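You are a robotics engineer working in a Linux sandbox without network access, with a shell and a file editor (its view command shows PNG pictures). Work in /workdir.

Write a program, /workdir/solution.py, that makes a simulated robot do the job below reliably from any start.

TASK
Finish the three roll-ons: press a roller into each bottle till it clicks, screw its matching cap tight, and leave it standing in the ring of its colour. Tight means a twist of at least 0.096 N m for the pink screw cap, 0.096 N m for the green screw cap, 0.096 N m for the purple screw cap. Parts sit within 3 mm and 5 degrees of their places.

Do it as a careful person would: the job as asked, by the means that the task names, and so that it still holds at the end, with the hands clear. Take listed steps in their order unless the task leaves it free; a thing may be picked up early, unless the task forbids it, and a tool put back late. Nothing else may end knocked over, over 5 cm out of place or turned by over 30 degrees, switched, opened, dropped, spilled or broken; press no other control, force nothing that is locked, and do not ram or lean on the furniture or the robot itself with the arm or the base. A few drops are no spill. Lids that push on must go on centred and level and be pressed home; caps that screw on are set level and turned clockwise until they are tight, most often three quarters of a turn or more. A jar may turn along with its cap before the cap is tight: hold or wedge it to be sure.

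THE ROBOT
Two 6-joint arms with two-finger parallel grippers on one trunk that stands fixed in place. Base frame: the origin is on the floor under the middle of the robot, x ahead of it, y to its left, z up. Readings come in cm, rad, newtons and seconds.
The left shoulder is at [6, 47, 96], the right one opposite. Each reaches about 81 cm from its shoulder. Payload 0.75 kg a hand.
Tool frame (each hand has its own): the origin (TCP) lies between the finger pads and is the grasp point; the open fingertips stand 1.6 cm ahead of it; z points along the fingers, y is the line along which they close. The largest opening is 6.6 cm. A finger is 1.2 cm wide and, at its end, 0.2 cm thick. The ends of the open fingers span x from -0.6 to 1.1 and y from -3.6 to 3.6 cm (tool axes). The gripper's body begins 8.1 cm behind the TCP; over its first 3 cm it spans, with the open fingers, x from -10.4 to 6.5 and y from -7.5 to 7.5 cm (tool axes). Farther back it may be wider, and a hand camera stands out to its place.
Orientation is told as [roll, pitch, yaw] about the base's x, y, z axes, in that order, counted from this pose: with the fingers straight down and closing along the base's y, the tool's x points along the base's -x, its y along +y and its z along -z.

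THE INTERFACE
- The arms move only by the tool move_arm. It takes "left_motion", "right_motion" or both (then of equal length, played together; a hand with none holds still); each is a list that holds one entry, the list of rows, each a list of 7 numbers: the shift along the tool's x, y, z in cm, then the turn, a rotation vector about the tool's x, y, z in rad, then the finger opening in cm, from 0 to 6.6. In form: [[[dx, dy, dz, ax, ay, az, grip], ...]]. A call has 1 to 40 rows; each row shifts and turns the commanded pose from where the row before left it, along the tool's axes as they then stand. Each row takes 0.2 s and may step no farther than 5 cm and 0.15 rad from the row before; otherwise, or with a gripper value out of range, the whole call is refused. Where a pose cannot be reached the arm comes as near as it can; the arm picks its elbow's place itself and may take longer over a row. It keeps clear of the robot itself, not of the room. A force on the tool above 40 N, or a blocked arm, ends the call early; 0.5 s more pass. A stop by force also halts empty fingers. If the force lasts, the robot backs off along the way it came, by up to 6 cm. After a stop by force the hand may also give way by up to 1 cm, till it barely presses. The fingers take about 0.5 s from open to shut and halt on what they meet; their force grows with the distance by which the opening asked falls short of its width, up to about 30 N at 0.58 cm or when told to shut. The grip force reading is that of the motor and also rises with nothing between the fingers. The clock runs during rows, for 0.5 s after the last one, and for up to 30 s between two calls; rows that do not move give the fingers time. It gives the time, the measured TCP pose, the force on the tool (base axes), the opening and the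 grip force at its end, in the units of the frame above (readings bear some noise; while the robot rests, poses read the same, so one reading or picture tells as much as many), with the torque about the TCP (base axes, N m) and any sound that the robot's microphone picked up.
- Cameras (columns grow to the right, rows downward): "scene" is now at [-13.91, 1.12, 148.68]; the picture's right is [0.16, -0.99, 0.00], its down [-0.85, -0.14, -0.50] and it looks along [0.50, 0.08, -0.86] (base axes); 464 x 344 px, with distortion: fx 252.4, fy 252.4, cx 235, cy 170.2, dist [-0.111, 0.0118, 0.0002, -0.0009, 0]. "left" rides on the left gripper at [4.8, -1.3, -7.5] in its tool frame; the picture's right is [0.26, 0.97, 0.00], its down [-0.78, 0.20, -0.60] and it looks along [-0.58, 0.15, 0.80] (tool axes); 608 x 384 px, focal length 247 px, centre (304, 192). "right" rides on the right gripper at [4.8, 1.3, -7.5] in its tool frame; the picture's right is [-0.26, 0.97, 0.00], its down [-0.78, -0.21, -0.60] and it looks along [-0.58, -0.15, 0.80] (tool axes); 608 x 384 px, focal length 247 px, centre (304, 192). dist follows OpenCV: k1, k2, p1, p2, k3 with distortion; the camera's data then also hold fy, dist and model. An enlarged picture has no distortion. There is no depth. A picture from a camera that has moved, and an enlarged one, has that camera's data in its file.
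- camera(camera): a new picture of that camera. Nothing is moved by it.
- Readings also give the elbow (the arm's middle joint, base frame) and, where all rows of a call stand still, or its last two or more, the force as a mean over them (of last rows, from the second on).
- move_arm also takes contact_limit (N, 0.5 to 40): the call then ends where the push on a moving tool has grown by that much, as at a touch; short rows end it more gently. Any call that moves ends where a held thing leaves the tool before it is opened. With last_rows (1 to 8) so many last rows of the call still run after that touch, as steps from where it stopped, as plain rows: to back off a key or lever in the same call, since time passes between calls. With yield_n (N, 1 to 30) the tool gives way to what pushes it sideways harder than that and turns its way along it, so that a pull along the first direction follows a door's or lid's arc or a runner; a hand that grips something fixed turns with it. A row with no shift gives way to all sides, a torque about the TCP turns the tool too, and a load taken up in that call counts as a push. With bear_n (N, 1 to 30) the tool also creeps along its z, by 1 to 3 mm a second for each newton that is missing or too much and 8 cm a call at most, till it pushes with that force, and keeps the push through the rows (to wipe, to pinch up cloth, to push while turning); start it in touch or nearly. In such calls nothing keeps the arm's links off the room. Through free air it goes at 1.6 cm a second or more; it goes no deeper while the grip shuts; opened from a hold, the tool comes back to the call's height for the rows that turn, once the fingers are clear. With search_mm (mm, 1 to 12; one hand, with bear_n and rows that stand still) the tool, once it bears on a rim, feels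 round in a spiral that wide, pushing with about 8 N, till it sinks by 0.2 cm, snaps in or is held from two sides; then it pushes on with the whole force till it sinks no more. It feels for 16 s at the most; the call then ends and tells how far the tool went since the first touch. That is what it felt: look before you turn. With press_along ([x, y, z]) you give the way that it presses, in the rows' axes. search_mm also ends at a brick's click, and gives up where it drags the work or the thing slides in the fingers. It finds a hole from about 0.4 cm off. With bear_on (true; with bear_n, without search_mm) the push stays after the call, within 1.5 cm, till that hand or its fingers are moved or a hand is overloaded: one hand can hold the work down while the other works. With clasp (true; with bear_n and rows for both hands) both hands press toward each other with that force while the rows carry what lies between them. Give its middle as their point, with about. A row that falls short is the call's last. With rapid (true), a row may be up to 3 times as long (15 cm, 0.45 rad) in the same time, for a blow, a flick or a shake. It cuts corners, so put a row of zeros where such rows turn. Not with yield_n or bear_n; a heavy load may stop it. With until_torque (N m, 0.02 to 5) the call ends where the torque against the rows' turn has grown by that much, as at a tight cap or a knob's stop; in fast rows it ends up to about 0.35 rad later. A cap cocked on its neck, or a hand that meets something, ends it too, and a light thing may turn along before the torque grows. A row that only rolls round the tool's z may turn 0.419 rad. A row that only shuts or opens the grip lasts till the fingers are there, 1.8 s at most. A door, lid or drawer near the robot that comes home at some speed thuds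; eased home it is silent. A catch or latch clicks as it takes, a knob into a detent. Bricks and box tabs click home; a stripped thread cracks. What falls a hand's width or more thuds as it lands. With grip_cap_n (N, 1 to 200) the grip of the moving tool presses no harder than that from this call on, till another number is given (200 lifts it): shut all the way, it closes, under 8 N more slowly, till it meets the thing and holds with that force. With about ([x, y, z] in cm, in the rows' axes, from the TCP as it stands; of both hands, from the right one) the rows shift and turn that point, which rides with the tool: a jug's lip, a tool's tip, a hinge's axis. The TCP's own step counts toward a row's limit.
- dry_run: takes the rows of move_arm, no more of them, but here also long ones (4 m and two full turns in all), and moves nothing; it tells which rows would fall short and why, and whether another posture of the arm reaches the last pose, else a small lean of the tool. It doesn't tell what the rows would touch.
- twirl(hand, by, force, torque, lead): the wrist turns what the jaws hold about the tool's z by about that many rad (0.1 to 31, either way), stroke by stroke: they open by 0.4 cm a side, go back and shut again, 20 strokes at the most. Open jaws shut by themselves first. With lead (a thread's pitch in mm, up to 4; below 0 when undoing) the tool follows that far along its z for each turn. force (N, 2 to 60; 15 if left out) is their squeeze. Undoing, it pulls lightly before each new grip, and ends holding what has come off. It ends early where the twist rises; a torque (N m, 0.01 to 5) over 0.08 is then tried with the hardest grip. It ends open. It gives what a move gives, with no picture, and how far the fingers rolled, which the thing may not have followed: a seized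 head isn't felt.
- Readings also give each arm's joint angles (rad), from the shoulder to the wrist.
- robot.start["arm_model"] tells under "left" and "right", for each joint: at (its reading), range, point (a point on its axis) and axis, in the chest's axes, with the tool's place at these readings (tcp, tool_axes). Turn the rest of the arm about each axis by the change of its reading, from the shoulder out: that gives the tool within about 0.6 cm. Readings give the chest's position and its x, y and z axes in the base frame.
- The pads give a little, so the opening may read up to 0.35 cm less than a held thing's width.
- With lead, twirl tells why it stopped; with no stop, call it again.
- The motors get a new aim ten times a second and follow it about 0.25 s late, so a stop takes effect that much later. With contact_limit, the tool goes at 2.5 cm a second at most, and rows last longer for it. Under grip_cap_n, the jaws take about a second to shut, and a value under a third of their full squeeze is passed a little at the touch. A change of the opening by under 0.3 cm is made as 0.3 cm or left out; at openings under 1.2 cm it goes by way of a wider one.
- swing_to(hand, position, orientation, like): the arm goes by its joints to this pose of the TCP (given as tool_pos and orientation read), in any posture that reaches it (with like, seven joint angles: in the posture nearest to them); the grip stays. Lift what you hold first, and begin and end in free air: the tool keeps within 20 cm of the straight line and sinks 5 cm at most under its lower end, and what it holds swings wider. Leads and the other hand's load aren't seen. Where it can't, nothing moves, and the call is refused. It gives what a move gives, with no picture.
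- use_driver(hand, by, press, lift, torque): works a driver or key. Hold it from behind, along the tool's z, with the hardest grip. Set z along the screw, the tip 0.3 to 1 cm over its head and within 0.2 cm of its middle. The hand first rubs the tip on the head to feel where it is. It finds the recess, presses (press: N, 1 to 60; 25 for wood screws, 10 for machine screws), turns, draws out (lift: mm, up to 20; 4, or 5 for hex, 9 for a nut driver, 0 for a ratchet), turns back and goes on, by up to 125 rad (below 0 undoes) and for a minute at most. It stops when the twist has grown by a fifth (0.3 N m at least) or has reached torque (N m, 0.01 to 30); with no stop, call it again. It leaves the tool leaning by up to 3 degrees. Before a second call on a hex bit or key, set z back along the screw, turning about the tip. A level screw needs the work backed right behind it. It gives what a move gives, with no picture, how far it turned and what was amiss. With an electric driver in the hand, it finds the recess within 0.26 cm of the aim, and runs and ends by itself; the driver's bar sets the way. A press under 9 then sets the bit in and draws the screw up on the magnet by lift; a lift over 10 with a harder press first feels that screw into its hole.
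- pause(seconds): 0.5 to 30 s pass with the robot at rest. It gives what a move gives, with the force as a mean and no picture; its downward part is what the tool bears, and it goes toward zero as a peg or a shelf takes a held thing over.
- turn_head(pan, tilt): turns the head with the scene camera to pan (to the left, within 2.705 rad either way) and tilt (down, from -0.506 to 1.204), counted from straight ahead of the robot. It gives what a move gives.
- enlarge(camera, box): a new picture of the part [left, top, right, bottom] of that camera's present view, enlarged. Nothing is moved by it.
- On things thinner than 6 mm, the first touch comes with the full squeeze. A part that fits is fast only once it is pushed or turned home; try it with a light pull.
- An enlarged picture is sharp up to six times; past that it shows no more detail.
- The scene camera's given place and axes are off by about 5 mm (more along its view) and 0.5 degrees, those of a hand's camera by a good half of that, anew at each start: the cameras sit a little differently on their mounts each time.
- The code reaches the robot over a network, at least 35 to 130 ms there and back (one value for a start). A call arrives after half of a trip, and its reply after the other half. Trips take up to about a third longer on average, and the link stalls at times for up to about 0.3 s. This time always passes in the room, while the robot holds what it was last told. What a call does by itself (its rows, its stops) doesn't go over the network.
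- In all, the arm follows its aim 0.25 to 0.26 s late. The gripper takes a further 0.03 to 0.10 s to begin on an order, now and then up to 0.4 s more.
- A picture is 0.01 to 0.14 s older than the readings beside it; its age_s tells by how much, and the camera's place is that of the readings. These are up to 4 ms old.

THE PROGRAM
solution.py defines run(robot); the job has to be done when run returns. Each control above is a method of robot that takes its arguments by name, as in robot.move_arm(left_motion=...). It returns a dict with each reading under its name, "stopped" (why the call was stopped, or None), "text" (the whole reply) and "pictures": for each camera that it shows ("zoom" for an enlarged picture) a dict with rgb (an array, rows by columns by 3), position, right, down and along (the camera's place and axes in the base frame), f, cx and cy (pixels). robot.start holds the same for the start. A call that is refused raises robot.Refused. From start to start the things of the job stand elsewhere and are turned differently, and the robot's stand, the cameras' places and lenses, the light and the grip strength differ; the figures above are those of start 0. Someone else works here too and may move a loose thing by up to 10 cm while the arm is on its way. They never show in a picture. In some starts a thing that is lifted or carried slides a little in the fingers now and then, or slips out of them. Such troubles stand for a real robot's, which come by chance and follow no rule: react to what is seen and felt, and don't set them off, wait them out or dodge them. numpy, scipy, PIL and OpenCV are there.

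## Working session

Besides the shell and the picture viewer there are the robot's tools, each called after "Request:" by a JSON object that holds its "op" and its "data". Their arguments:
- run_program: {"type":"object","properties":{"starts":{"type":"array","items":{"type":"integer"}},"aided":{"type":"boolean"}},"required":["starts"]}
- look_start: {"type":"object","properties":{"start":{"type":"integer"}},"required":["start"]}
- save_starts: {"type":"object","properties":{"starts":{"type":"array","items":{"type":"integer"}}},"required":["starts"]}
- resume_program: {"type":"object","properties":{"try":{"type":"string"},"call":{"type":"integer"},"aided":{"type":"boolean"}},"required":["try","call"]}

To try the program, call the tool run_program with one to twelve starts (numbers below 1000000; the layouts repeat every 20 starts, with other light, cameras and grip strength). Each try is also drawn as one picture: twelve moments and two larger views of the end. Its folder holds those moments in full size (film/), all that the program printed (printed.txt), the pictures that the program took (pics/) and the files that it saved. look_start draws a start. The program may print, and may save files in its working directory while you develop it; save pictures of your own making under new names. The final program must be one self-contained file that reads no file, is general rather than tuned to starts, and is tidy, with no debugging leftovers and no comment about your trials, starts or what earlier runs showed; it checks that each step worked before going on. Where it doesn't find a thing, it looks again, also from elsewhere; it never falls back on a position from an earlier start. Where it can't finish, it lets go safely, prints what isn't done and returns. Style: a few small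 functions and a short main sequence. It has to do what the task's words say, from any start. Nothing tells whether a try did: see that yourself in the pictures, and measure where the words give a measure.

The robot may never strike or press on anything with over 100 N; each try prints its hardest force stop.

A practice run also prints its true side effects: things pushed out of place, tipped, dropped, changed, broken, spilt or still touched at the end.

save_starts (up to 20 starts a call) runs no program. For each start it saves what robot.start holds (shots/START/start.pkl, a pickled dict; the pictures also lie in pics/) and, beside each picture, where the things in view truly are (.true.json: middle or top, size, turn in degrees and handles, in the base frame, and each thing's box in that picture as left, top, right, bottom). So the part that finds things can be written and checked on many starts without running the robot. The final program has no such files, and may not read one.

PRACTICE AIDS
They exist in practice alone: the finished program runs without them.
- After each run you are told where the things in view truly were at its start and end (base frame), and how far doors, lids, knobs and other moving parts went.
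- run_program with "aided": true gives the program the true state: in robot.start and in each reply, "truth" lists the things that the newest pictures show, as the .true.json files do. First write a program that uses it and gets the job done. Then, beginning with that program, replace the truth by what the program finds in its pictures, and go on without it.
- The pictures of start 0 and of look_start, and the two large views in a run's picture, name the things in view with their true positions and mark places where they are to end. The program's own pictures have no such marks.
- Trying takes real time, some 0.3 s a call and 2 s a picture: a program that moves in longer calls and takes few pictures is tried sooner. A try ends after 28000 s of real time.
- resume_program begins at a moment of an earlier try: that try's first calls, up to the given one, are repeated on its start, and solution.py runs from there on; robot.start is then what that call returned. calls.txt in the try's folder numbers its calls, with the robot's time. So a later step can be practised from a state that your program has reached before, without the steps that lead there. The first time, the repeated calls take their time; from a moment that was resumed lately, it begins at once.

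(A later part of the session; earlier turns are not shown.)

```bash
cd /workdir && cat build.sh && wc -l dev/*.py && cat dev/head.py dev/job.py
```

```text
#!/bin/bash
# ./build.sh [extra files]   (debug build: ./build.sh dev/xdbg.py)
cd /workdir; cat dev/head.py dev/vision.py dev/shapes.py dev/bench.py dev/hand.py dev/job.py "$@" > solution.py; python -m pyflakes solution.py 2>/dev/null; python -c "import solution"
   36 dev/base0.py
   64 dev/bench.py
   26 dev/calib.py
   37 dev/dbg.py
   11 dev/e1.py
   25 dev/e10.py
   11 dev/e11.py
   38 dev/e12.py
   22 dev/e2.py
   21 dev/e3.py
   27 dev/e4.py
   37 dev/e5.py
   14 dev/e6.py
   51 dev/e7.py
  107 dev/e8.py
   22 dev/e9.py
  212 dev/hand.py
   42 dev/head.py
   22 dev/jarm0.py
  381 dev/job.py
   19 dev/kin0.py
   90 dev/lib1.py
   10 dev/mont.py
   24 dev/shapes.py
  242 dev/vision.py
  115 dev/xdbg.py
 1706 total
import cv2
import numpy as np
from scipy.ndimage import gaussian_filter1d, map_coordinates
from scipy.spatial.transform import Rotation

UP = np.array([0.0, 0.0, 1.0])
DOWN = np.diag([-1.0, 1.0, -1.0])
HUES = {"purple": 58, "green": -132, "pink": 7}
WOOD = np.array([0.09, -0.19])


class Trouble(Exception):
    """A step did not go as it should."""


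def check(condition, complaint):
    if not condition:
        raise Trouble(complaint)


def unit(v):
    return v / np.maximum(np.linalg.norm(v, axis=-1, keepdims=True), 1e-9)


def turn(vector):
    return Rotation.from_rotvec(vector).as_matrix()


def turn_of(matrix):
    return Rotation.from_matrix(matrix).as_rotvec()


def between(a, b):
    """The shortest rotation vector that takes direction a to direction b."""
    return unit(np.cross(a, b)) * np.arctan2(np.linalg.norm(np.cross(a, b)), a @ b)


def gap(points, a, b):
    """How far points lie from the line between a and b, as seen from above."""
    points, way = (points - a)[..., :2], (b - a)[..., :2]
    share = np.clip((points * way).sum(-1) / ((way * way).sum(-1) + 1e-9), 0, 1)
    return np.linalg.norm(points - share[..., None] * way, axis=-1)


PAD, TIP = np.array([0.25, 0, 0.7]), np.array([0.3, 0, 1.6])
WIND = 2.9
GLANCES = [(-0.1, 0.85), (0.15, 0.95), (-0.35, 0.75)]


def see_load(hand, view):
    """Checks how the hand holds its load, and masks it out."""
    load = hand.load()
    found = view.follow(load)
    check(found.match > 0.55, f"{load} is not seen in the fingers")
    hand.hold(found)
    check(np.linalg.norm(found.foot - load.foot) + 4 * np.linalg.norm(found.axis - load.axis) < 1.3, f"{load} has slipped")
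    view.cover(view.outline(found)[0], 8)


def sight(hand, thing, within, rise, lean):
    view = hand.look([thing] + ([hand.load()] if hand.held else []), within)
    if hand.held:
        see_load(hand, view)
    return view.locate(thing, within, rise, lean)


def see(hand, thing):
    """Measures anew where a thing is that the hand's camera has just seen."""
    found = sight(hand, thing, 1.2, 0.4, 0.035)
    check(found.match > 0.5, f"{thing} is not seen where it was")
    return found


def spot(hand, thing, rise=1.5, lean=0.1):
    """Finds a thing with the hand's camera, first roughly, then closely; if need be from other places."""
    for step in ([0, 2, -3], [0, -4, 0], None):
        rough = sight(hand, thing, 4, rise, lean)
        found = sight(hand, Thing(thing.shape, thing.colour, rough.at(2) - 2 * thing.axis, thing.axis), 1, rise, lean)
        if found.match > 0.5:
            return found
        check(step, f"{thing} is not seen where it was")
        hand.glide(hand.pos + hand.rot @ step, hand.rot, 2)


def close_in(hand, thing, stops, point=None, square=False):
    """Brings the load's foot, or a point between the fingers, in line with a thing, with a look between the stops.

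    A stop is a height on the thing's axis and a distance back from there along the fingers."""
    for count, (height, back) in enumerate(stops):
        if count:
            thing = see(hand, thing)
        if hand.held:
            point, twist = hand.held.foot, between(hand.load().axis, thing.axis)
        elif square:
            twist = between(-hand.rot[:, 2], thing.axis)
        else:
            twist = between(hand.rot[:, 1], unit(np.cross(thing.axis, np.cross(hand.rot[:, 1], thing.axis))))
        rot = turn(twist) @ hand.rot
        way = thing.at(height) - rot @ (point + [0, 0, back]) - hand.pos
        drift = turn(between(thing.axis, UP)) @ way - way
        hand.reach(hand.pos + way + drift, rot, 0.06 + back / 20, 0.2 + back / 10)
        thing = thing.moved(np.eye(3), drift)
    return thing


def stand_by(hand, point, tilt, opening, roll=0.0):
    """Goes to where the open hand points at a place from a safe distance."""
    rot = hand.facing(point, tilt, roll)
    pos = point - 11 * rot[:, 2]
    hand.swing(np.r_[pos[:2], max(pos[2], hand.pivots[1, 2] - 2)], rot)
    if hand.lens is None:
        hand.calibrate()
    hand.jaws(opening)
    hand.glide(pos, rot, 2)


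def grip(hand, thing, height):
    hand.jaws(0)
    width = 2 * np.interp(height, thing.shape.z, thing.shape.r)
    check(abs(hand.opening + 0.12 - width) < 0.25, f"the fingers missed {thing}")


def take(hand, thing, height, tilt, opening, roll=0.0, pad=PAD):
    """Grips a thing that stands on the board."""
    stand_by(hand, thing.at(height), tilt, opening, roll)
    thing = close_in(hand, spot(hand, thing), [(height, back) for back in (5.5, 2.5, 0)], pad, square=tilt == 0)
    grip(hand, thing, height)
    hand.hold(thing)
    hand.source, hand.stance = thing, hand.heading(thing.foot).T @ hand.rot


def carry(hand, bench, place, height, spare=1.2):
    """Takes the load to a height over a place, passing over other things with so much to spare."""
    def pose(point, height):
        rot = hand.heading(point) @ hand.stance
        return np.r_[point[:2], hand.source.foot[2] + height] - rot @ hand.held.foot, rot

    start, width = hand.load().foot, hand.opening
    if hand.parked():
        hand.swing(*pose(place, 16))
    else:
        side = np.cross(UP, unit(place - start))
        routes = [[start, (start + place) / 2 + side * offset, place] for offset in (0, 4, -4, 8, -8)]
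        needs = [max(bench.clearance(hand.source, *leg) for leg in zip(route, route[1:])) for route in routes]
        for point in routes[np.argmin(needs)]:
            hand.glide(*pose(point, max(min(needs) + spare, height)), 1.5)
            check(hand.opening > width - 0.2, f"{hand.held} has slipped")
    hand.reach(*pose(place, height), 0.3, 0.4, 1.5)


def lower(hand, depth):
    """Lowers the hand by so much, or till it rests on something."""
    end, rot = hand.pos - UP * depth, hand.rot
    for _ in range(int(depth / 0.45) + 4):
        height = hand.pos[2]
        hand.glide(end + UP * max(height - end[2] - 0.45, 0), rot, 0.3)
        if hand.pos[2] < end[2] + 0.15 or hand.push > (6 if height - hand.pos[2] < 0.25 else 10):
            break


def insert(hand, bench, target, lookout, stops, rim, seat):
    """Takes the load to a target and lowers it past a rim to its seat; where it catches, lifts it and aims anew.

    The lookout, ahead of the target, to its left and above it, is where the hand has a first look at it."""
    def height():
        return (hand.load().foot - target.foot)[2]

    raised, source, heading = target.foot[2] - bench.level, hand.source, hand.heading(target.foot)
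    carry(hand, bench, target.foot + heading @ lookout, raised + lookout[2])
    plumb = heading @ hand.heading(source.foot).T @ source.axis
    target = Thing(target.shape, target.colour, np.r_[target.foot[:2], source.foot[2] + raised], plumb)
    target = close_in(hand, spot(hand, target, 1.0, 0.05), stops)
    for _ in range(6):
        lower(hand, height() - seat + 0.6)
        if height() > (rim + seat) / 2:
            hand.relax()
            target = see(hand, target)
        if height() < (rim + seat) / 2:
            return target
        clear = height() + 0.45
        hand.glide(hand.pos + 0.5 * UP, hand.rot)
        target = close_in(hand, see(hand, target), [(clear, 0)] * 2)
    raise Trouble(f"{hand.held} does not go into place")


def release(hand, opening):
    hand.held = None
    hand.relax()
    hand.jaws(opening)
    hand.glide(hand.pos - 6 * hand.rot[:, 2], hand.rot, 1.5)


def set_down(hand, careful=1.5):
    """Stands the load on the board right below it, feeling for the board over the last stretch."""
    height = hand.load().foot[2] - hand.source.foot[2]
    if height > careful + 0.5:
        hand.glide(hand.pos - UP * (height - careful), hand.rot)
    lower(hand, min(height, careful) + 2.5)
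    release(hand, hand.opening + 2)


def shift(hand, bench, thing, height, place):
    """Moves a thing to another place on the board."""
    take(hand, thing, height, hand.best_tilt([thing.at(height), place + UP * height], 0.2), 5.2)
    carry(hand, bench, place + hand.source.foot - thing.foot, 1.2)
    set_down(hand)


def better_place(bench, thing, right, ranges):
    """A free place near a thing, at handy distances from the shoulders; none if it stands well enough."""
    places = thing.foot + np.mgrid[-25:26, -25:26, 0:1].reshape(3, -1).T
    cost = 0.05 * np.linalg.norm(places - thing.foot, axis=1)
    for hand, (least, most) in ranges.items():
        far = np.linalg.norm((places - hand.pivots[0])[:, :2], axis=1)
        cost += abs(far - np.clip(far, least, most))
    for other in bench.others(thing):
        tall = bench.top(other) > 5
        lane = places + 16 * tall * unit(right.pivots[0] - places)
        cost += 2 * np.maximum(other.shape.radius + 3.5 + 2 * tall - gap(other.foot, places, lane), 0)
    edge = bench.edge[:, :2].astype(np.float32)
    cost += [5 * max(4 - cv2.pointPolygonTest(edge, (x, y), True), 0) for x, y, _ in places]
    return places[cost.argmin()] if cost[len(places) // 2] > cost.min() + 1.5 else None


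def push_home(hand):
    """Presses straight down, harder step by step; tells whether the roller clicked."""
    pos, rot = hand.pos, hand.rot
    hand.relax()
    for force in range(5, 31, 3):
        if not hand.clicked and hand.pos[2] > pos[2] - 0.45:
            hand.press(np.r_[pos[:2], hand.pos[2]], rot, -force * UP)
    hand.relax()
    return hand.clicked


def fit_roller(left, right, bench, bottle):
    """Puts a roller into a bottle's neck and presses it."""
    if not left.held:
        check(bench.rollers, "no roller is seen")
        bottles = [other.foot for other in bench.bottles.values() if other]
        roller = max(bench.rollers, key=lambda roller: np.linalg.norm(roller.foot - bottles, axis=1).min())
        take(left, roller, 1.15, left.best_tilt([roller.at(3), bottle.at(10)], 0.2), 3.8, pad=TIP)
        left.held.shape, left.source.foot = ROLLER, left.source.at(-0.2)
    left.clicked = False
    bottle = insert(left, bench, bottle, [-0.3, 0, 10.5], [(9, 0.7), (9, 0), (8.1, 0), (8, 0)], OPEN.height, ROLLER_REST)
    if not push_home(left):
        mouth = see(left, bottle).at(OPEN.height)
        check(left.load().foot[2] < mouth[2] - 0.3, "the roller is not in the neck")
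    release(left, 4.5)
    return LOADED if left.clicked else PLUGGED


def press_roller(left, right, bench, bottle):
    """Presses a roller that has not clicked yet with the fingertips."""
    top = PLUGGED.height
    stand_by(left, bottle.at(top), left.best_tilt([bottle.at(top + 2)], 0.05), 0.6)
    bottle = spot(left, bottle)
    if sight(left, Thing(OPEN, bottle.colour, bottle.foot, bottle.axis), 1, 1, 0.05).match > bottle.match:
        return OPEN
    close_in(left, bottle, [(top + 0.4, back) for back in (4, 1, 0)], TIP)
    lower(left, 1.2)
    check(push_home(left), "the roller does not click")
    release(left, 4.5)
    return LOADED


def set_cap(left, right, bench, bottle):
    """Sets the cap level on its bottle."""
    cap = bench.caps[bottle.colour]
    points = cap.at(3), bottle.at(10)
    tilt = right.best_tilt(points, 0.4)
    if right.ease([(point, right.facing(point, tilt)) for point in points]) < 0.17:
        place = better_place(bench, cap, right, {right: (55, 69)})
        if place is not None:
            shift(right, bench, cap, 2.2, place)
            return LOADED
    take(right, cap, 2.2, tilt, 5.5)
    insert(right, bench, bottle, [-4, 4.5, 11.3], [(10.4, 0.7), (10, 0), (9.5, 0), (9.4, 0)], ROLLER_SEAT + 0.9, CAP_REST)
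    release(right, 5)
    return LOOSE


def wind_back(hand):
    """Takes a new grip on the cap, with the wrist turned back."""
    pos, rot, load = hand.pos, hand.rot, hand.load()
    hand.jaws(4.2)
    way = WIND - hand.joints[5]
    for share in (0.5, 1):
        hand.glide(pos, rot @ turn([0, 0, -share * way]))
    hand.reach(pos, rot @ turn([0, 0, -way]), 0.1)
    grip(hand, load, 8.5)
    hand.hold(load)


def tighten(left, right):
    """Turns the cap in small steps; tells whether the twist between the hands rose before the wrist ran out."""
    left.jaws(0, 22)
    twists = []
    while left.joints[5] > 0.2 - WIND:
        left.steer(left.told - [0, 0, 0, 0, 0, 0.2])
        twists.append(left.twist - right.twist)
        if twists[0] > 0.3 or twists[-1] > 0.45 or sum(twists[-3:]) - 3 * min(np.median(twists), 0.15) > 0.45:
            return True
        check(left.opening > 2.55, "the cap slips in the fingers")
    return False


def screw_cap(left, right, bench, bottle):
    """Starts the cap on the board, then lifts the bottle into the other hand and turns till the twist rises."""
    take(left, bottle, CAP_REST + 2.2, 0, 5, -WIND, PAD * UP)
    pos, rot = left.pos, left.rot
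    for roll, force in [(0, 6), (0, 10)] + [(roll, 11) for roll in np.linspace(0, 2 * WIND, 9)[1:]]:
        left.press(np.r_[pos[:2], left.pos[2]], rot @ turn([0, 0, roll]), -force * UP)
    left.relax()
    wind_back(left)
    lifted = Thing(TRUNK, bottle.colour, bottle.at(8))
    stand_by(right, lifted.at(2.2), 1.5, 6)
    left.reach(left.pos + 8 * UP, left.rot, 0.3, 0.5)
    grip(right, close_in(right, spot(right, lifted), [(2.2, back) for back in (6, 3, 0)], PAD), 2.2)
    for _ in range(3):
        tight = tighten(left, right)
        if tight:
            break
        wind_back(left)
    left.steer(left.told + [0, 0, 0, 0, 0, 0.02])
    if left.opening < 2.68:
        left.jaws(4.2)
    grip(left, left.load(), 8.5)
    release(right, 6)
    right.glide(right.pos - 5 * right.rot[:, 2], right.rot, 2)
    set_down(left)
    check(tight, "the cap does not get tight")
    return TIGHT


def put_in_ring(left, right, bench, bottle):
    """Stands a finished bottle in the ring of its colour."""
    ring = bench.rings[bottle.colour]
    check(ring, f"the {bottle.colour} ring is not seen")
    take(right, bottle, 4.2, 0.66, 5.5)
    insert(right, bench, ring, [-3.7, 0, 5.9], [(1.2, 3), (1.2, 0), (0.5, 0), (0.4, 0)], 0, -WELL_DEPTH)
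    release(right, 3.8)
    return TIGHT


def survey(robot, hands, bench, glance=0):
    """Looks at the board with the head, with both hands out of the way."""
    for hand in hands:
        hand.park()
    pan, tilt = GLANCES[glance % len(GLANCES)]
    robot.turn_head(pan=pan, tilt=tilt)
    x, y, width, height = cv2.boundingRect(board_outline(robot.camera(camera="scene")["pictures"]["scene"]["rgb"]))
    bench.read(robot.enlarge(camera="scene", box=[x - 10, y - 10, x + width + 10, y + height + 10])["pictures"]["zoom"])


def advance(left, right, bench, colour):
    """Does the next step for one roll-on and returns its new state, or None once it is seen standing in its ring."""
    state, bottle, cap, ring = (things[colour] for things in (bench.states, bench.bottles, bench.caps, bench.rings))
    if state in (LOOSE, TIGHT) and cap:
        return LOADED
    if state is LOADED and not cap:
        return LOOSE
    check(bottle, f"the {colour} bottle is not seen")
    if state is TIGHT and ring and apart(bottle, ring) < 3:
        return None
    if state in (LOADED, LOOSE):
        place = better_place(bench, bottle, right, {left: (40, 52), right: (63.5, 66.5)})
        if place is not None:
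            shift(left, bench, bottle, 5.0, place)
            return state
    step = {OPEN: fit_roller, PLUGGED: press_roller, LOADED: set_cap, LOOSE: screw_cap, TIGHT: put_in_ring}[state]
    return step(left, right, bench, bottle)


def clear_hands(hands, bench, keep):
    """Draws empty hands back and stands loads where they came from, but for one kind that may stay in hand."""
    for hand in hands:
        if hand.opening < 1:
            hand.held = None
        if not hand.held and not hand.parked():
            release(hand, 5.5)
            hand.glide(hand.pos - 5 * hand.rot[:, 2], hand.rot, 2)
    for hand in hands:
        if hand.held and hand.held.shape is not keep:
            if apart(hand.load(), hand.source) > 2:
                carry(hand, bench, hand.source.foot, 8, 6)
            set_down(hand, 8)


def make_safe(robot, hands, bench, keep=None):
    for _ in range(3):
        try:
            return clear_hands(hands, bench, keep)
        except (Trouble, robot.Refused) as trouble:
            print("Trouble:", trouble)


def finish(robot, hands, bench, colour):
    """Works on one roll-on till it is done, or trouble has come too often."""
    troubles = 0
    for _ in range(20):
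        try:
            survey(robot, hands, bench, troubles)
            bench.states[colour] = advance(*hands, bench, colour)
        except (Trouble, robot.Refused) as trouble:
            print("Trouble:", trouble)
            make_safe(robot, hands, bench, keep=ROLLER)
            troubles += 1
        if not bench.states[colour] or troubles > 5:
            break


def run(robot):
    hands = left, right = Hand(robot, "left"), Hand(robot, "right")
    left.mate, right.mate = right, left
    bench = Bench()
    survey(robot, hands, bench)
    for colour in bench.nearest_first(right.pivots[0]):
        finish(robot, hands, bench, colour)
    make_safe(robot, hands, bench)
    for colour, state in bench.states.items():
        if state:
            print(f"Not done: the {colour} roll-on")
```

```bash
cd /workdir && cat dev/vision.py dev/shapes.py dev/bench.py
```

```text
class Shape:
    """A round body: its profile (radius, height, painted) from foot to top, and circles that show on it."""

    def __init__(self, name, profile, marks=(), dish=0.0):
        self.r, self.z, self.paint = np.array(profile, float).T
        self.z = self.z + 1e-5 * np.arange(len(self.z))
        self.name, self.marks, self.dish = name, marks, dish
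        self.height, self.radius, self.flat = self.z[-1], self.r.max(), self.z[-1] < 0.1

    def hit(self, points, directions):
        """Which rays, given in the body's own axes, pass through it, and the paint that they meet."""
        p = points[:, None] + directions[:, None] * np.geomspace(0.05, 16, 90)[:, None]
        reach = np.interp(p[..., 2], self.z, self.r - 0.015, left=-1, right=-1)
        inside = (np.hypot(p[..., 0], p[..., 1]) < reach) & (p[..., 2] < self.height - self.dish)
        heights = p[np.arange(len(p)), inside.argmax(1), 2]
        return inside.any(1), inside.any(1) * self.paint[np.searchsorted(self.z, heights) - 1]

    def edges(self, eye, spacing):
        """Rows of (point, tangent, outward, painted outline) as seen from eye = (x, 0, z)."""
        normals = unit(np.c_[np.diff(self.z), -np.diff(self.r)])
        rows = []

        def add(r, z, phi, along, normal, paint):
            r, z, phi = np.broadcast_arrays(r, z, phi)
            c, s, one = np.cos(phi), np.sin(phi), np.ones(len(phi))
            tangent = np.c_[-s, c, 0 * s] if along is None else np.c_[along[0] * c, along[0] * s, along[1] * one]
            rows.append(np.c_[r * c, r * s, z, tangent, normal[0] * c, normal[0] * s, normal[1] * one, paint * one])

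        def circle(r):
            return np.linspace(-np.pi, np.pi, max(12, int(2 * np.pi * r / spacing)), endpoint=False)

        for i, (nr, nz) in enumerate(normals):
            r, z, length = self.r[i], self.z[i], np.hypot(self.r[i + 1] - self.r[i], self.z[i + 1] - self.z[i])
            cosine = (r - nz / nr * (eye[2] - z)) / eye[0]
            if abs(cosine) < 1 and length > spacing / 2:
                t = np.arange(spacing / 2, length, spacing)
                for side in (1, -1):
                    add(r - nz * t, z + nr * t, side * np.arccos(cosine), (-nz, nr), (nr, nz), self.paint[i])
            if i and r > 0:
                phi = circle(r)
                facing = [n[0] * (eye[0] * np.cos(phi) - r) + n[1] * (eye[2] - z) > 0 for n in normals[i - 1:i + 1]]
                add(r, z, phi[facing[0] != facing[1]], None, normals[i - 1] + normals[i], self.paint[i - 1:i + 1].max())
        for r, z, *away in self.marks:
            add(r, z, circle(r), None, away or (1, 0), 2 if away else np.nan)
        rows = np.vstack(rows)
        rows = rows[~self.hit(rows[:, :3], unit(eye - rows[:, :3]))[0]]
        rows[:, 9] -= self.hit(rows[:, :3], unit(rows[:, :3] - eye))[1]
        rows[rows[:, 9] < 0, 6:] *= -1
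        return rows


class Thing:
    """A shape of some colour with its foot at a place and its axis in a direction."""

    def __init__(self, shape, colour, foot, axis=UP):
        self.shape, self.colour, self.foot, self.axis = shape, colour, np.array(foot, float), unit(np.array(axis, float))
        self.match = 0.0

    def __str__(self):
        return f"the {self.colour} {self.shape.name}"

    def at(self, height):
        return self.foot + height * self.axis

    def moved(self, rotation, shift):
        return Thing(self.shape, self.colour, rotation @ self.foot + shift, rotation @ self.axis)

    def axes(self, eye):
        y = unit(np.cross(self.axis, eye - self.foot + [1e-6, 2e-6, 0]))
        return np.array([np.cross(y, self.axis), y, self.axis])


def apart(a, b):
    """How far two things stand from each other, as seen from above."""
    return np.hypot(*(a.foot - b.foot)[:2])


def chroma(rgb):
    light = np.log(cv2.GaussianBlur(rgb, (0, 0), 0.8) + 8)
    return light[..., [0, 2]] - light[..., [1]]


def colour_cast(rgb):
    """The tint of a camera, from the yellowest large surface in its picture: the wooden board."""
    tints = chroma(rgb.astype(np.float32))[rgb.max(2) > 70]
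    yellow = tints @ unit(WOOD)
    counts, levels = np.histogram(yellow, 100, (-0.2, 0.8))
    share = gaussian_filter1d(counts / len(yellow), 2)
    peaks = [i for i in range(1, 99) if share[i - 1] <= share[i] > max(share[i + 1], 0.003)]
    return np.median(tints[abs(yellow - levels[peaks[-1]]) < 0.05], 0) - WOOD


class View:
    """A picture without distortion, and its camera."""

    def __init__(self, picture, cast, shift=0.0):
        self.rgb = picture["rgb"].astype(np.float32)
        self.axes = Rotation.from_matrix([picture[k] for k in ("right", "down", "along")]).as_matrix()
        self.eye = np.array(picture["position"]) + shift
        self.f, self.centre = picture["f"], np.array([picture["cx"], picture["cy"]]) - 0.5
        self.tint = chroma(self.rgb) - cast
        self.free = np.ones(self.rgb.shape[:2], np.uint8)

    def project(self, points):
        p = (points - self.eye) @ self.axes.T
        return p[..., :2] / np.maximum(p[..., 2:], 0.5) * self.f + self.centre

    def ray(self, pixel):
        return np.append((pixel - self.centre) / self.f, 1) @ self.axes

    def depth(self, point):
        return (point - self.eye) @ self.axes[2]

    def paint(self, colour):
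        """How much each pixel looks like that colour, from 0 to 1."""
        a, b = self.tint[..., 0], self.tint[..., 1]
        if colour == "white":
            return np.clip((0.32 - np.hypot(a, b)) / 0.2, -1, 1)
        c, s = np.cos(np.radians(HUES[colour])), np.sin(np.radians(HUES[colour]))
        return np.clip((a * c + b * s - 1.3 * abs(b * c - a * s) - 0.06) / 0.12, 0, 1)

    def cover(self, points, rim):
        """Masks out what lies within these points, and a rim of so many pixels."""
        hull = cv2.convexHull(np.rint(self.project(points)).astype(np.int32))
        cv2.fillConvexPoly(self.free, hull, 0)
        cv2.polylines(self.free, [hull], True, 0, int(rim))

    def sample(self, image, pixels):
        return map_coordinates(image, np.moveaxis(pixels, -1, 0)[::-1], order=1, mode="constant")

    def outline(self, thing, spacing=4.0):
        """A thing's visible edges: points, their pixels, the outward direction there, and which border its paint."""
        axes = thing.axes(self.eye)
        size = max(self.depth(thing.at(thing.shape.height / 2)), 3) / self.f
        rows = thing.shape.edges(axes @ (self.eye - thing.foot), np.clip(spacing * size, 0.03, 0.3))
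        points = rows[:, :3] @ axes + thing.foot
        pixels = self.project(points)
        tangent, outward = (self.project(points + 0.01 * rows[:, k:k + 3] @ axes) - pixels for k in (3, 6))
        normals = unit(tangent)[:, ::-1] * [1, -1]
        normals *= np.where((normals * outward).sum(1) < 0, -1, 1)[:, None]
        return points, pixels, normals, rows[:, 9] > 0

    def scores(self, thing):
        """How well a thing's outline fits its colour for each shift in the picture, and the pixel that is not shifted."""
        _, pixels, normals, painted = self.outline(thing, 2)
        pixels, normals = pixels[painted], normals[painted]
        size = thing.shape.radius * self.f / self.depth(thing.at(thing.shape.height / 2))
        shrink = min(1.0, 14 / size)
        band = 0.2 if thing.shape.flat else 0.3
        middle = self.project(thing.at(thing.shape.height / 2))
        reach = int(abs(pixels - middle).max() * shrink) + 7
        mask = np.zeros((2 * reach + 1, 2 * reach + 1), np.float32)
        for offset in (-band, -band / 2, band / 2, band):
            spots = np.rint((pixels - middle + normals * offset * size / (1 + thing.shape.flat)) * shrink).astype(int) + reach
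            np.add.at(mask, (spots[:, 1], spots[:, 0]), -np.sign(offset) / (2 * len(pixels)))
        paint = cv2.resize(self.paint(thing.colour) * self.free, None, fx=shrink, fy=shrink, interpolation=cv2.INTER_AREA)
        score = cv2.filter2D(paint, -1, mask, borderType=cv2.BORDER_CONSTANT)
        return cv2.resize(score, self.free.shape[::-1], interpolation=cv2.INTER_CUBIC), middle

    def search(self, thing, within):
        """The ray along which a thing's colour shows best, within so many cm of its place."""
        middle = thing.at(thing.shape.height / 2)
        depth, (rows, columns), peaks = self.depth(middle), np.indices(self.free.shape), []
        for deeper in np.array([-1, 0, 1]) * min(0.5 * within / depth, 0.12):
            score, (u, v) = self.scores(thing.moved(np.eye(3), (middle - self.eye) * deeper))
            peaks.append(cv2.minMaxLoc(score - 0.15 * (np.hypot(columns - u, rows - v) * depth / self.f / within) ** 4)[1::2])
        return self.ray(np.array(max(peaks)[1]))

    def nearest_edges(self, pixels, normals, reach, paint, painted, rough):
        """How far out along each normal the best edge lies, how strong it is, and whether it is in plain view."""
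        steps = np.arange(-np.ceil(reach) - 5, np.ceil(reach) + 6)
        sideways = normals[:, None, None, ::-1] * [1, -1] * np.array([-1.5, 0, 1.5])[:, None]
        spots = pixels[:, None, None] + normals[:, None, None] * steps[:, None, None] + sideways

        def slope(layer, blur):
            return gaussian_filter1d(self.sample(layer, spots).mean(2), blur, order=1)

        border = np.maximum(-slope(paint, 1.6), 0) / 0.06
        strength = border if rough else np.linalg.norm([slope(self.rgb[..., k], 1.0) for k in range(3)], axis=0) / 3
        crest = (strength >= np.roll(strength, 1, 1)) & (strength >= np.roll(strength, -1, 1)) & (abs(steps) <= reach + 0.5)
        merit = crest * np.sqrt(strength) * np.exp(-0.5 * (steps / reach) ** 2)
        merit[painted] *= np.clip(border[painted], 0.1, 1)
        n, k = np.arange(len(pixels)), np.clip(merit.argmax(1), 1, len(steps) - 2)
        before, peak, after = (strength[n, k + d] for d in (-1, 0, 1))
        found = steps[k] + np.clip(0.5 * (before - after) / np.minimum(before - 2 * peak + after, -1e-6), -0.5, 0.5)
        clear = self.sample(self.free, pixels + normals * found[:, None]) * self.sample(self.free, pixels) > 0
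        return found, np.clip(peak - 0.3, 0, 1) * (merit[n, k] > 0) * clear, clear

    def refine(self, thing, expected, doubt, rough=True):
        """Fits place and axis to the edges; doubt tells how far x, y, z and the two leans may be from the expected."""
        height = thing.shape.height / 2
        size = thing.shape.radius * self.f / self.depth(thing.at(height))
        paint = self.paint(thing.colour)
        for stage, reach in enumerate([0.25, 0.18, 0.12, 0.08] * rough + [0.08, 0.06, 0.04, 0.03, 0.03], -4 * rough):
            reach = max(size * reach, 1.5)
            points, pixels, normals, painted = self.outline(thing)
            if stage < 0:
                points, pixels, normals, painted = points[painted], pixels[painted], normals[painted], painted[painted]
            found, weight, clear = self.nearest_edges(pixels, normals, reach, paint, painted, stage < 0)
            middle, across = thing.at(height), thing.axes(self.eye)[:2]
            ways = [*np.eye(3), *(np.cross(a, points - middle) for a in across)]
            slope = np.array([((self.project(points + 1e-3 * w) - pixels) * normals).sum(1) / 1e-3 for w in ways]).T
            hold = np.array(doubt) ** -2.0 * (0.05 * size ** 2 if stage < 0 else 4)
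            back = np.r_[expected.at(height) - middle, across @ between(thing.axis, expected.axis)]
            step = np.zeros(5)
            for spread in np.geomspace(reach, max(reach / 4, 0.6), 6):
                w = weight / (1 + ((found - slope @ step) / spread) ** 2) ** 2
                step = np.linalg.solve(slope.T * w @ slope + np.diag(hold), slope.T * w @ found + hold * back)
            axis = turn(step[3:] @ across) @ thing.axis
            thing = Thing(thing.shape, thing.colour, middle + step[:3] - height * axis, axis)
        close = abs(found - slope @ step) < max(1.0, 0.015 * size)
        thing.match = (close * (weight > 0.2)).sum() / max(clear.sum(), 0.35 * len(clear), 1)
        return thing

    def locate(self, thing, within, rise, lean):
        """Finds a thing that may be off by within across, by rise in height and by lean (rad), from several starts."""
        ray, middle = self.search(thing, within), thing.at(thing.shape.height / 2)
        doubt = np.array([within, within, rise, lean, lean])
        spread = np.linalg.norm(ray / doubt[:3]) ** -1
        depth = ray / doubt[:3] ** 2 @ (middle - self.eye) * spread ** 2
        starts = [thing.moved(np.eye(3), self.eye + ray * (depth + k * spread) - middle) for k in (0, -0.8, 0.8)]
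        across, top = thing.axes(self.eye)[:2], starts[0].at(0.8 * thing.shape.height)
        for angle in np.arange(6 * (lean > 0.04)) * np.pi / 3:
            leaning = turn(0.9 * lean * np.array([np.sin(angle), np.cos(angle)]) @ across)
            starts.append(starts[0].moved(leaning, top - leaning @ top))
        best = max((self.refine(start, thing, doubt) for start in starts), key=lambda t: t.match)
        return self.refine(best, thing, doubt, rough=False)

    def follow(self, load):
        """Finds a thing in the fingers, where it may have slid down or swung, but can't have moved sideways."""
        def merit(thing):
            return thing.match - 0.5 * np.linalg.norm(np.cross(thing.axis, load.at(load.shape.height / 2) - thing.foot))

        best = self.refine(load, load, [0.2, 0.2, 0.5, 0.06, 0.06], rough=False)
        for slide, lean in [(0, 0.04), (0.5, 0.04), (0, 0.25)] + [(s, 0.04) for s in np.arange(1.2, load.shape.height / 2, 0.7)]:
            if best.match < 0.72:
                start = load.moved(np.eye(3), -slide * load.axis)
                found = max(self.locate(start, 0.3, 0.5, lean), self.refine(start, start, [0.2, 0.2, 0.5, 0.06, 0.06]), key=merit)
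                best = found if merit(found) > merit(best) + 0.03 else best
        return best


BOARD_LENGTH, STAND_TOP, WELL_DEPTH = 64.0, 2.6, 1.5
ROLLER_REST, ROLLER_SEAT, CAP_REST, CAP_SEAT = 7.13, 6.98, 7.0, 6.55
BALL = [(0.78 * np.cos(a), 1.76 + 0.78 * np.sin(a), 1) for a in (0.6, 0.8, 1.0, 1.2, 1.4)] + [(0, 2.54, 1)]
HOUSING = [(1.05, 0.7, 1), (1.05, 0.9, 1), (0.975, 0.94, 1), (0.975, 1.71, 1), (0.83, 2.035, 1), (0.72, 2.035, 1)] + BALL
COLLARS = [(1.05, 0.9), (0.975, 0.94), (0.83, 2.035)]
BODY = [(0, 0, 1), (1.505, 0, 1), (1.6, 0.1, 1), (1.6, 2.17, 0), (1.6, 5.39, 1), (1.6, 5.95, 1), (1.487, 6.256, 1), (1.04, 6.41, 1)]
LABEL = [(1.61, 2.17, 0, 1), (1.61, 5.39, 0, -1)]
LID = [(1.41, 0, 1), (1.45, 0.045, 1), (1.45, 3.29, 1), (1.297, 3.447, 1), (0, 3.447, 1)]

ROLLER = Shape("roller", [(0, 0, 1), (0.63, 0, 1), (0.74, 0.15, 1), (0.74, 0.7, 1)] + HOUSING, COLLARS)
CUPPED = Shape("roller", [(0, -0.2, -1), (1.3, -0.2, -1), (1.3, 0.636, -1), (1.244, 0.7, -1)] + HOUSING,
               COLLARS + [(1.3, 0.636), (1.05, 0.7, 0, -1)])
CAP = Shape("cap", [(0, 0, 1)] + LID, [(1.45, 3.29)])
RING = Shape("ring", [(0, 0, 1), (2.45, 0, 1), (2.45, 0.01, 1), (0, 0.01, 1)], [(1.858, 0.02, -1, 0)])
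STAND = Shape("stand", [(0, 0, 1), (3.5, 0, 1), (3.5, STAND_TOP, 1), (0, STAND_TOP, 1)])
TRUNK = Shape("bottle", BODY + [(0, 6.41, 1)], LABEL)
OPEN = Shape("bottle", BODY + [(1.04, 7.5, 1), (1.055, 7.64, 1), (1.0, 7.68, 1), (0, 7.68, 1)],
             LABEL + [(0.748, 7.615), (1.055, 7.64)], dish=0.14)
PLUGGED, LOADED = (Shape("bottle", BODY + [(r, z + seat, 0) for r, z, _ in HOUSING],
                         LABEL + [(1.05, 7.68, 0, 1), (0.83, seat + 2.035)]) for seat in (ROLLER_REST, ROLLER_SEAT))
LOOSE, TIGHT = (Shape("bottle", BODY + [(1.04, seat, 1)] + [(r, z + seat, 1) for r, z, _ in LID], LABEL + [(1.45, seat + 3.29)])
                for seat in (CAP_REST, CAP_SEAT))


def board_outline(rgb):
    """The pixels round the largest patch of wood."""
    wood = np.linalg.norm(chroma(rgb.astype(np.float32)) - colour_cast(rgb) - WOOD, axis=2) < 0.09
    wood = cv2.morphologyEx((wood & (rgb.max(2) > 60)).astype(np.uint8), cv2.MORPH_OPEN, np.ones((3, 3)))
    patches = cv2.findContours(wood, cv2.RETR_EXTERNAL, cv2.CHAIN_APPROX_SIMPLE)[0]
    return cv2.convexHull(max(patches, key=cv2.contourArea))


class Bench:
    """How far each roll-on has come, and the board with what stands on it as the head's camera last showed them."""

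    def __init__(self):
        self.states, self.rings = dict.fromkeys(HUES, OPEN), dict.fromkeys(HUES)

    def read(self, picture):
        self.view, self.things = View(picture, colour_cast(picture["rgb"])), []
        self.outline = board_outline(picture["rgb"])
        rays = np.array([self.view.ray(pixel) for pixel in self.outline[:, 0]])
        self.level = self.view.eye[2] - BOARD_LENGTH / max(cv2.minAreaRect((rays[:, :2] / rays[:, 2:]).astype(np.float32))[1])
        self.edge = np.array([self.ground(pixel, 0) for pixel in self.outline[:, 0]])
        self.bottles = {colour: self.find(self.states[colour] or TIGHT, colour, 0.15) for colour in HUES}
        self.caps = {colour: self.find(CAP, colour, 0.46) for colour in HUES}
        self.rings = {colour: self.find(RING, colour, 0.06, STAND_TOP) or self.rings[colour] for colour in HUES}
        for ring in filter(None, self.rings.values()):
            self.view.cover(self.view.outline(Thing(STAND, ring.colour, ring.at(-STAND_TOP)))[0], 3)
        self.rollers = list(filter(None, [self.find(CUPPED, "white", 0.15, 0.2) for _ in HUES]))

    def ground(self, pixel, height):
        ray = self.view.ray(pixel)
        return self.view.eye + ray * (self.level + height - self.view.eye[2]) / ray[2]

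    def find(self, shape, colour, least, raised=0.0):
        """The likeliest thing of a kind on the board, if any; it is masked out for the searches that follow."""
        view, middle = self.view, shape.height / 2
        score = view.scores(Thing(shape, colour, self.edge.mean(0) + UP * raised))[0]
        score *= cv2.dilate(cv2.fillConvexPoly(np.zeros_like(score), self.outline, 1), np.ones((15, 15))) * view.free
        best = None
        for _ in range(3):
            _, peak, _, pixel = cv2.minMaxLoc(score)
            cv2.circle(score, pixel, 14, 0, -1)
            thing = Thing(shape, colour, self.ground(np.array(pixel), raised + middle) - UP * middle)
            thing = view.refine(thing, thing, [0.5, 0.5, 0.3, 0.01, 0.01])
            if peak * thing.match > least:
                best, least = thing, peak * thing.match
        if best:
            best.merit = least
            view.cover(view.outline(best)[0], 5)
            self.things.append(best)
        return best

    def nearest_first(self, point):
        return sorted(HUES, key=lambda c: sum(np.linalg.norm(t.foot - point) for t in (self.bottles[c], self.caps[c]) if t))

    def others(self, thing):
        return [other for other in self.things if apart(other, thing) > 2.2]

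    def top(self, thing):
        return thing.at(thing.shape.height)[2] - self.level

    def clearance(self, load, a, b):
        """How high over the board a thing has to go to pass all others between two places."""
        return max([0] + [self.top(other) for other in self.others(load) if gap(other.foot, a, b) < other.shape.radius + 3])
```

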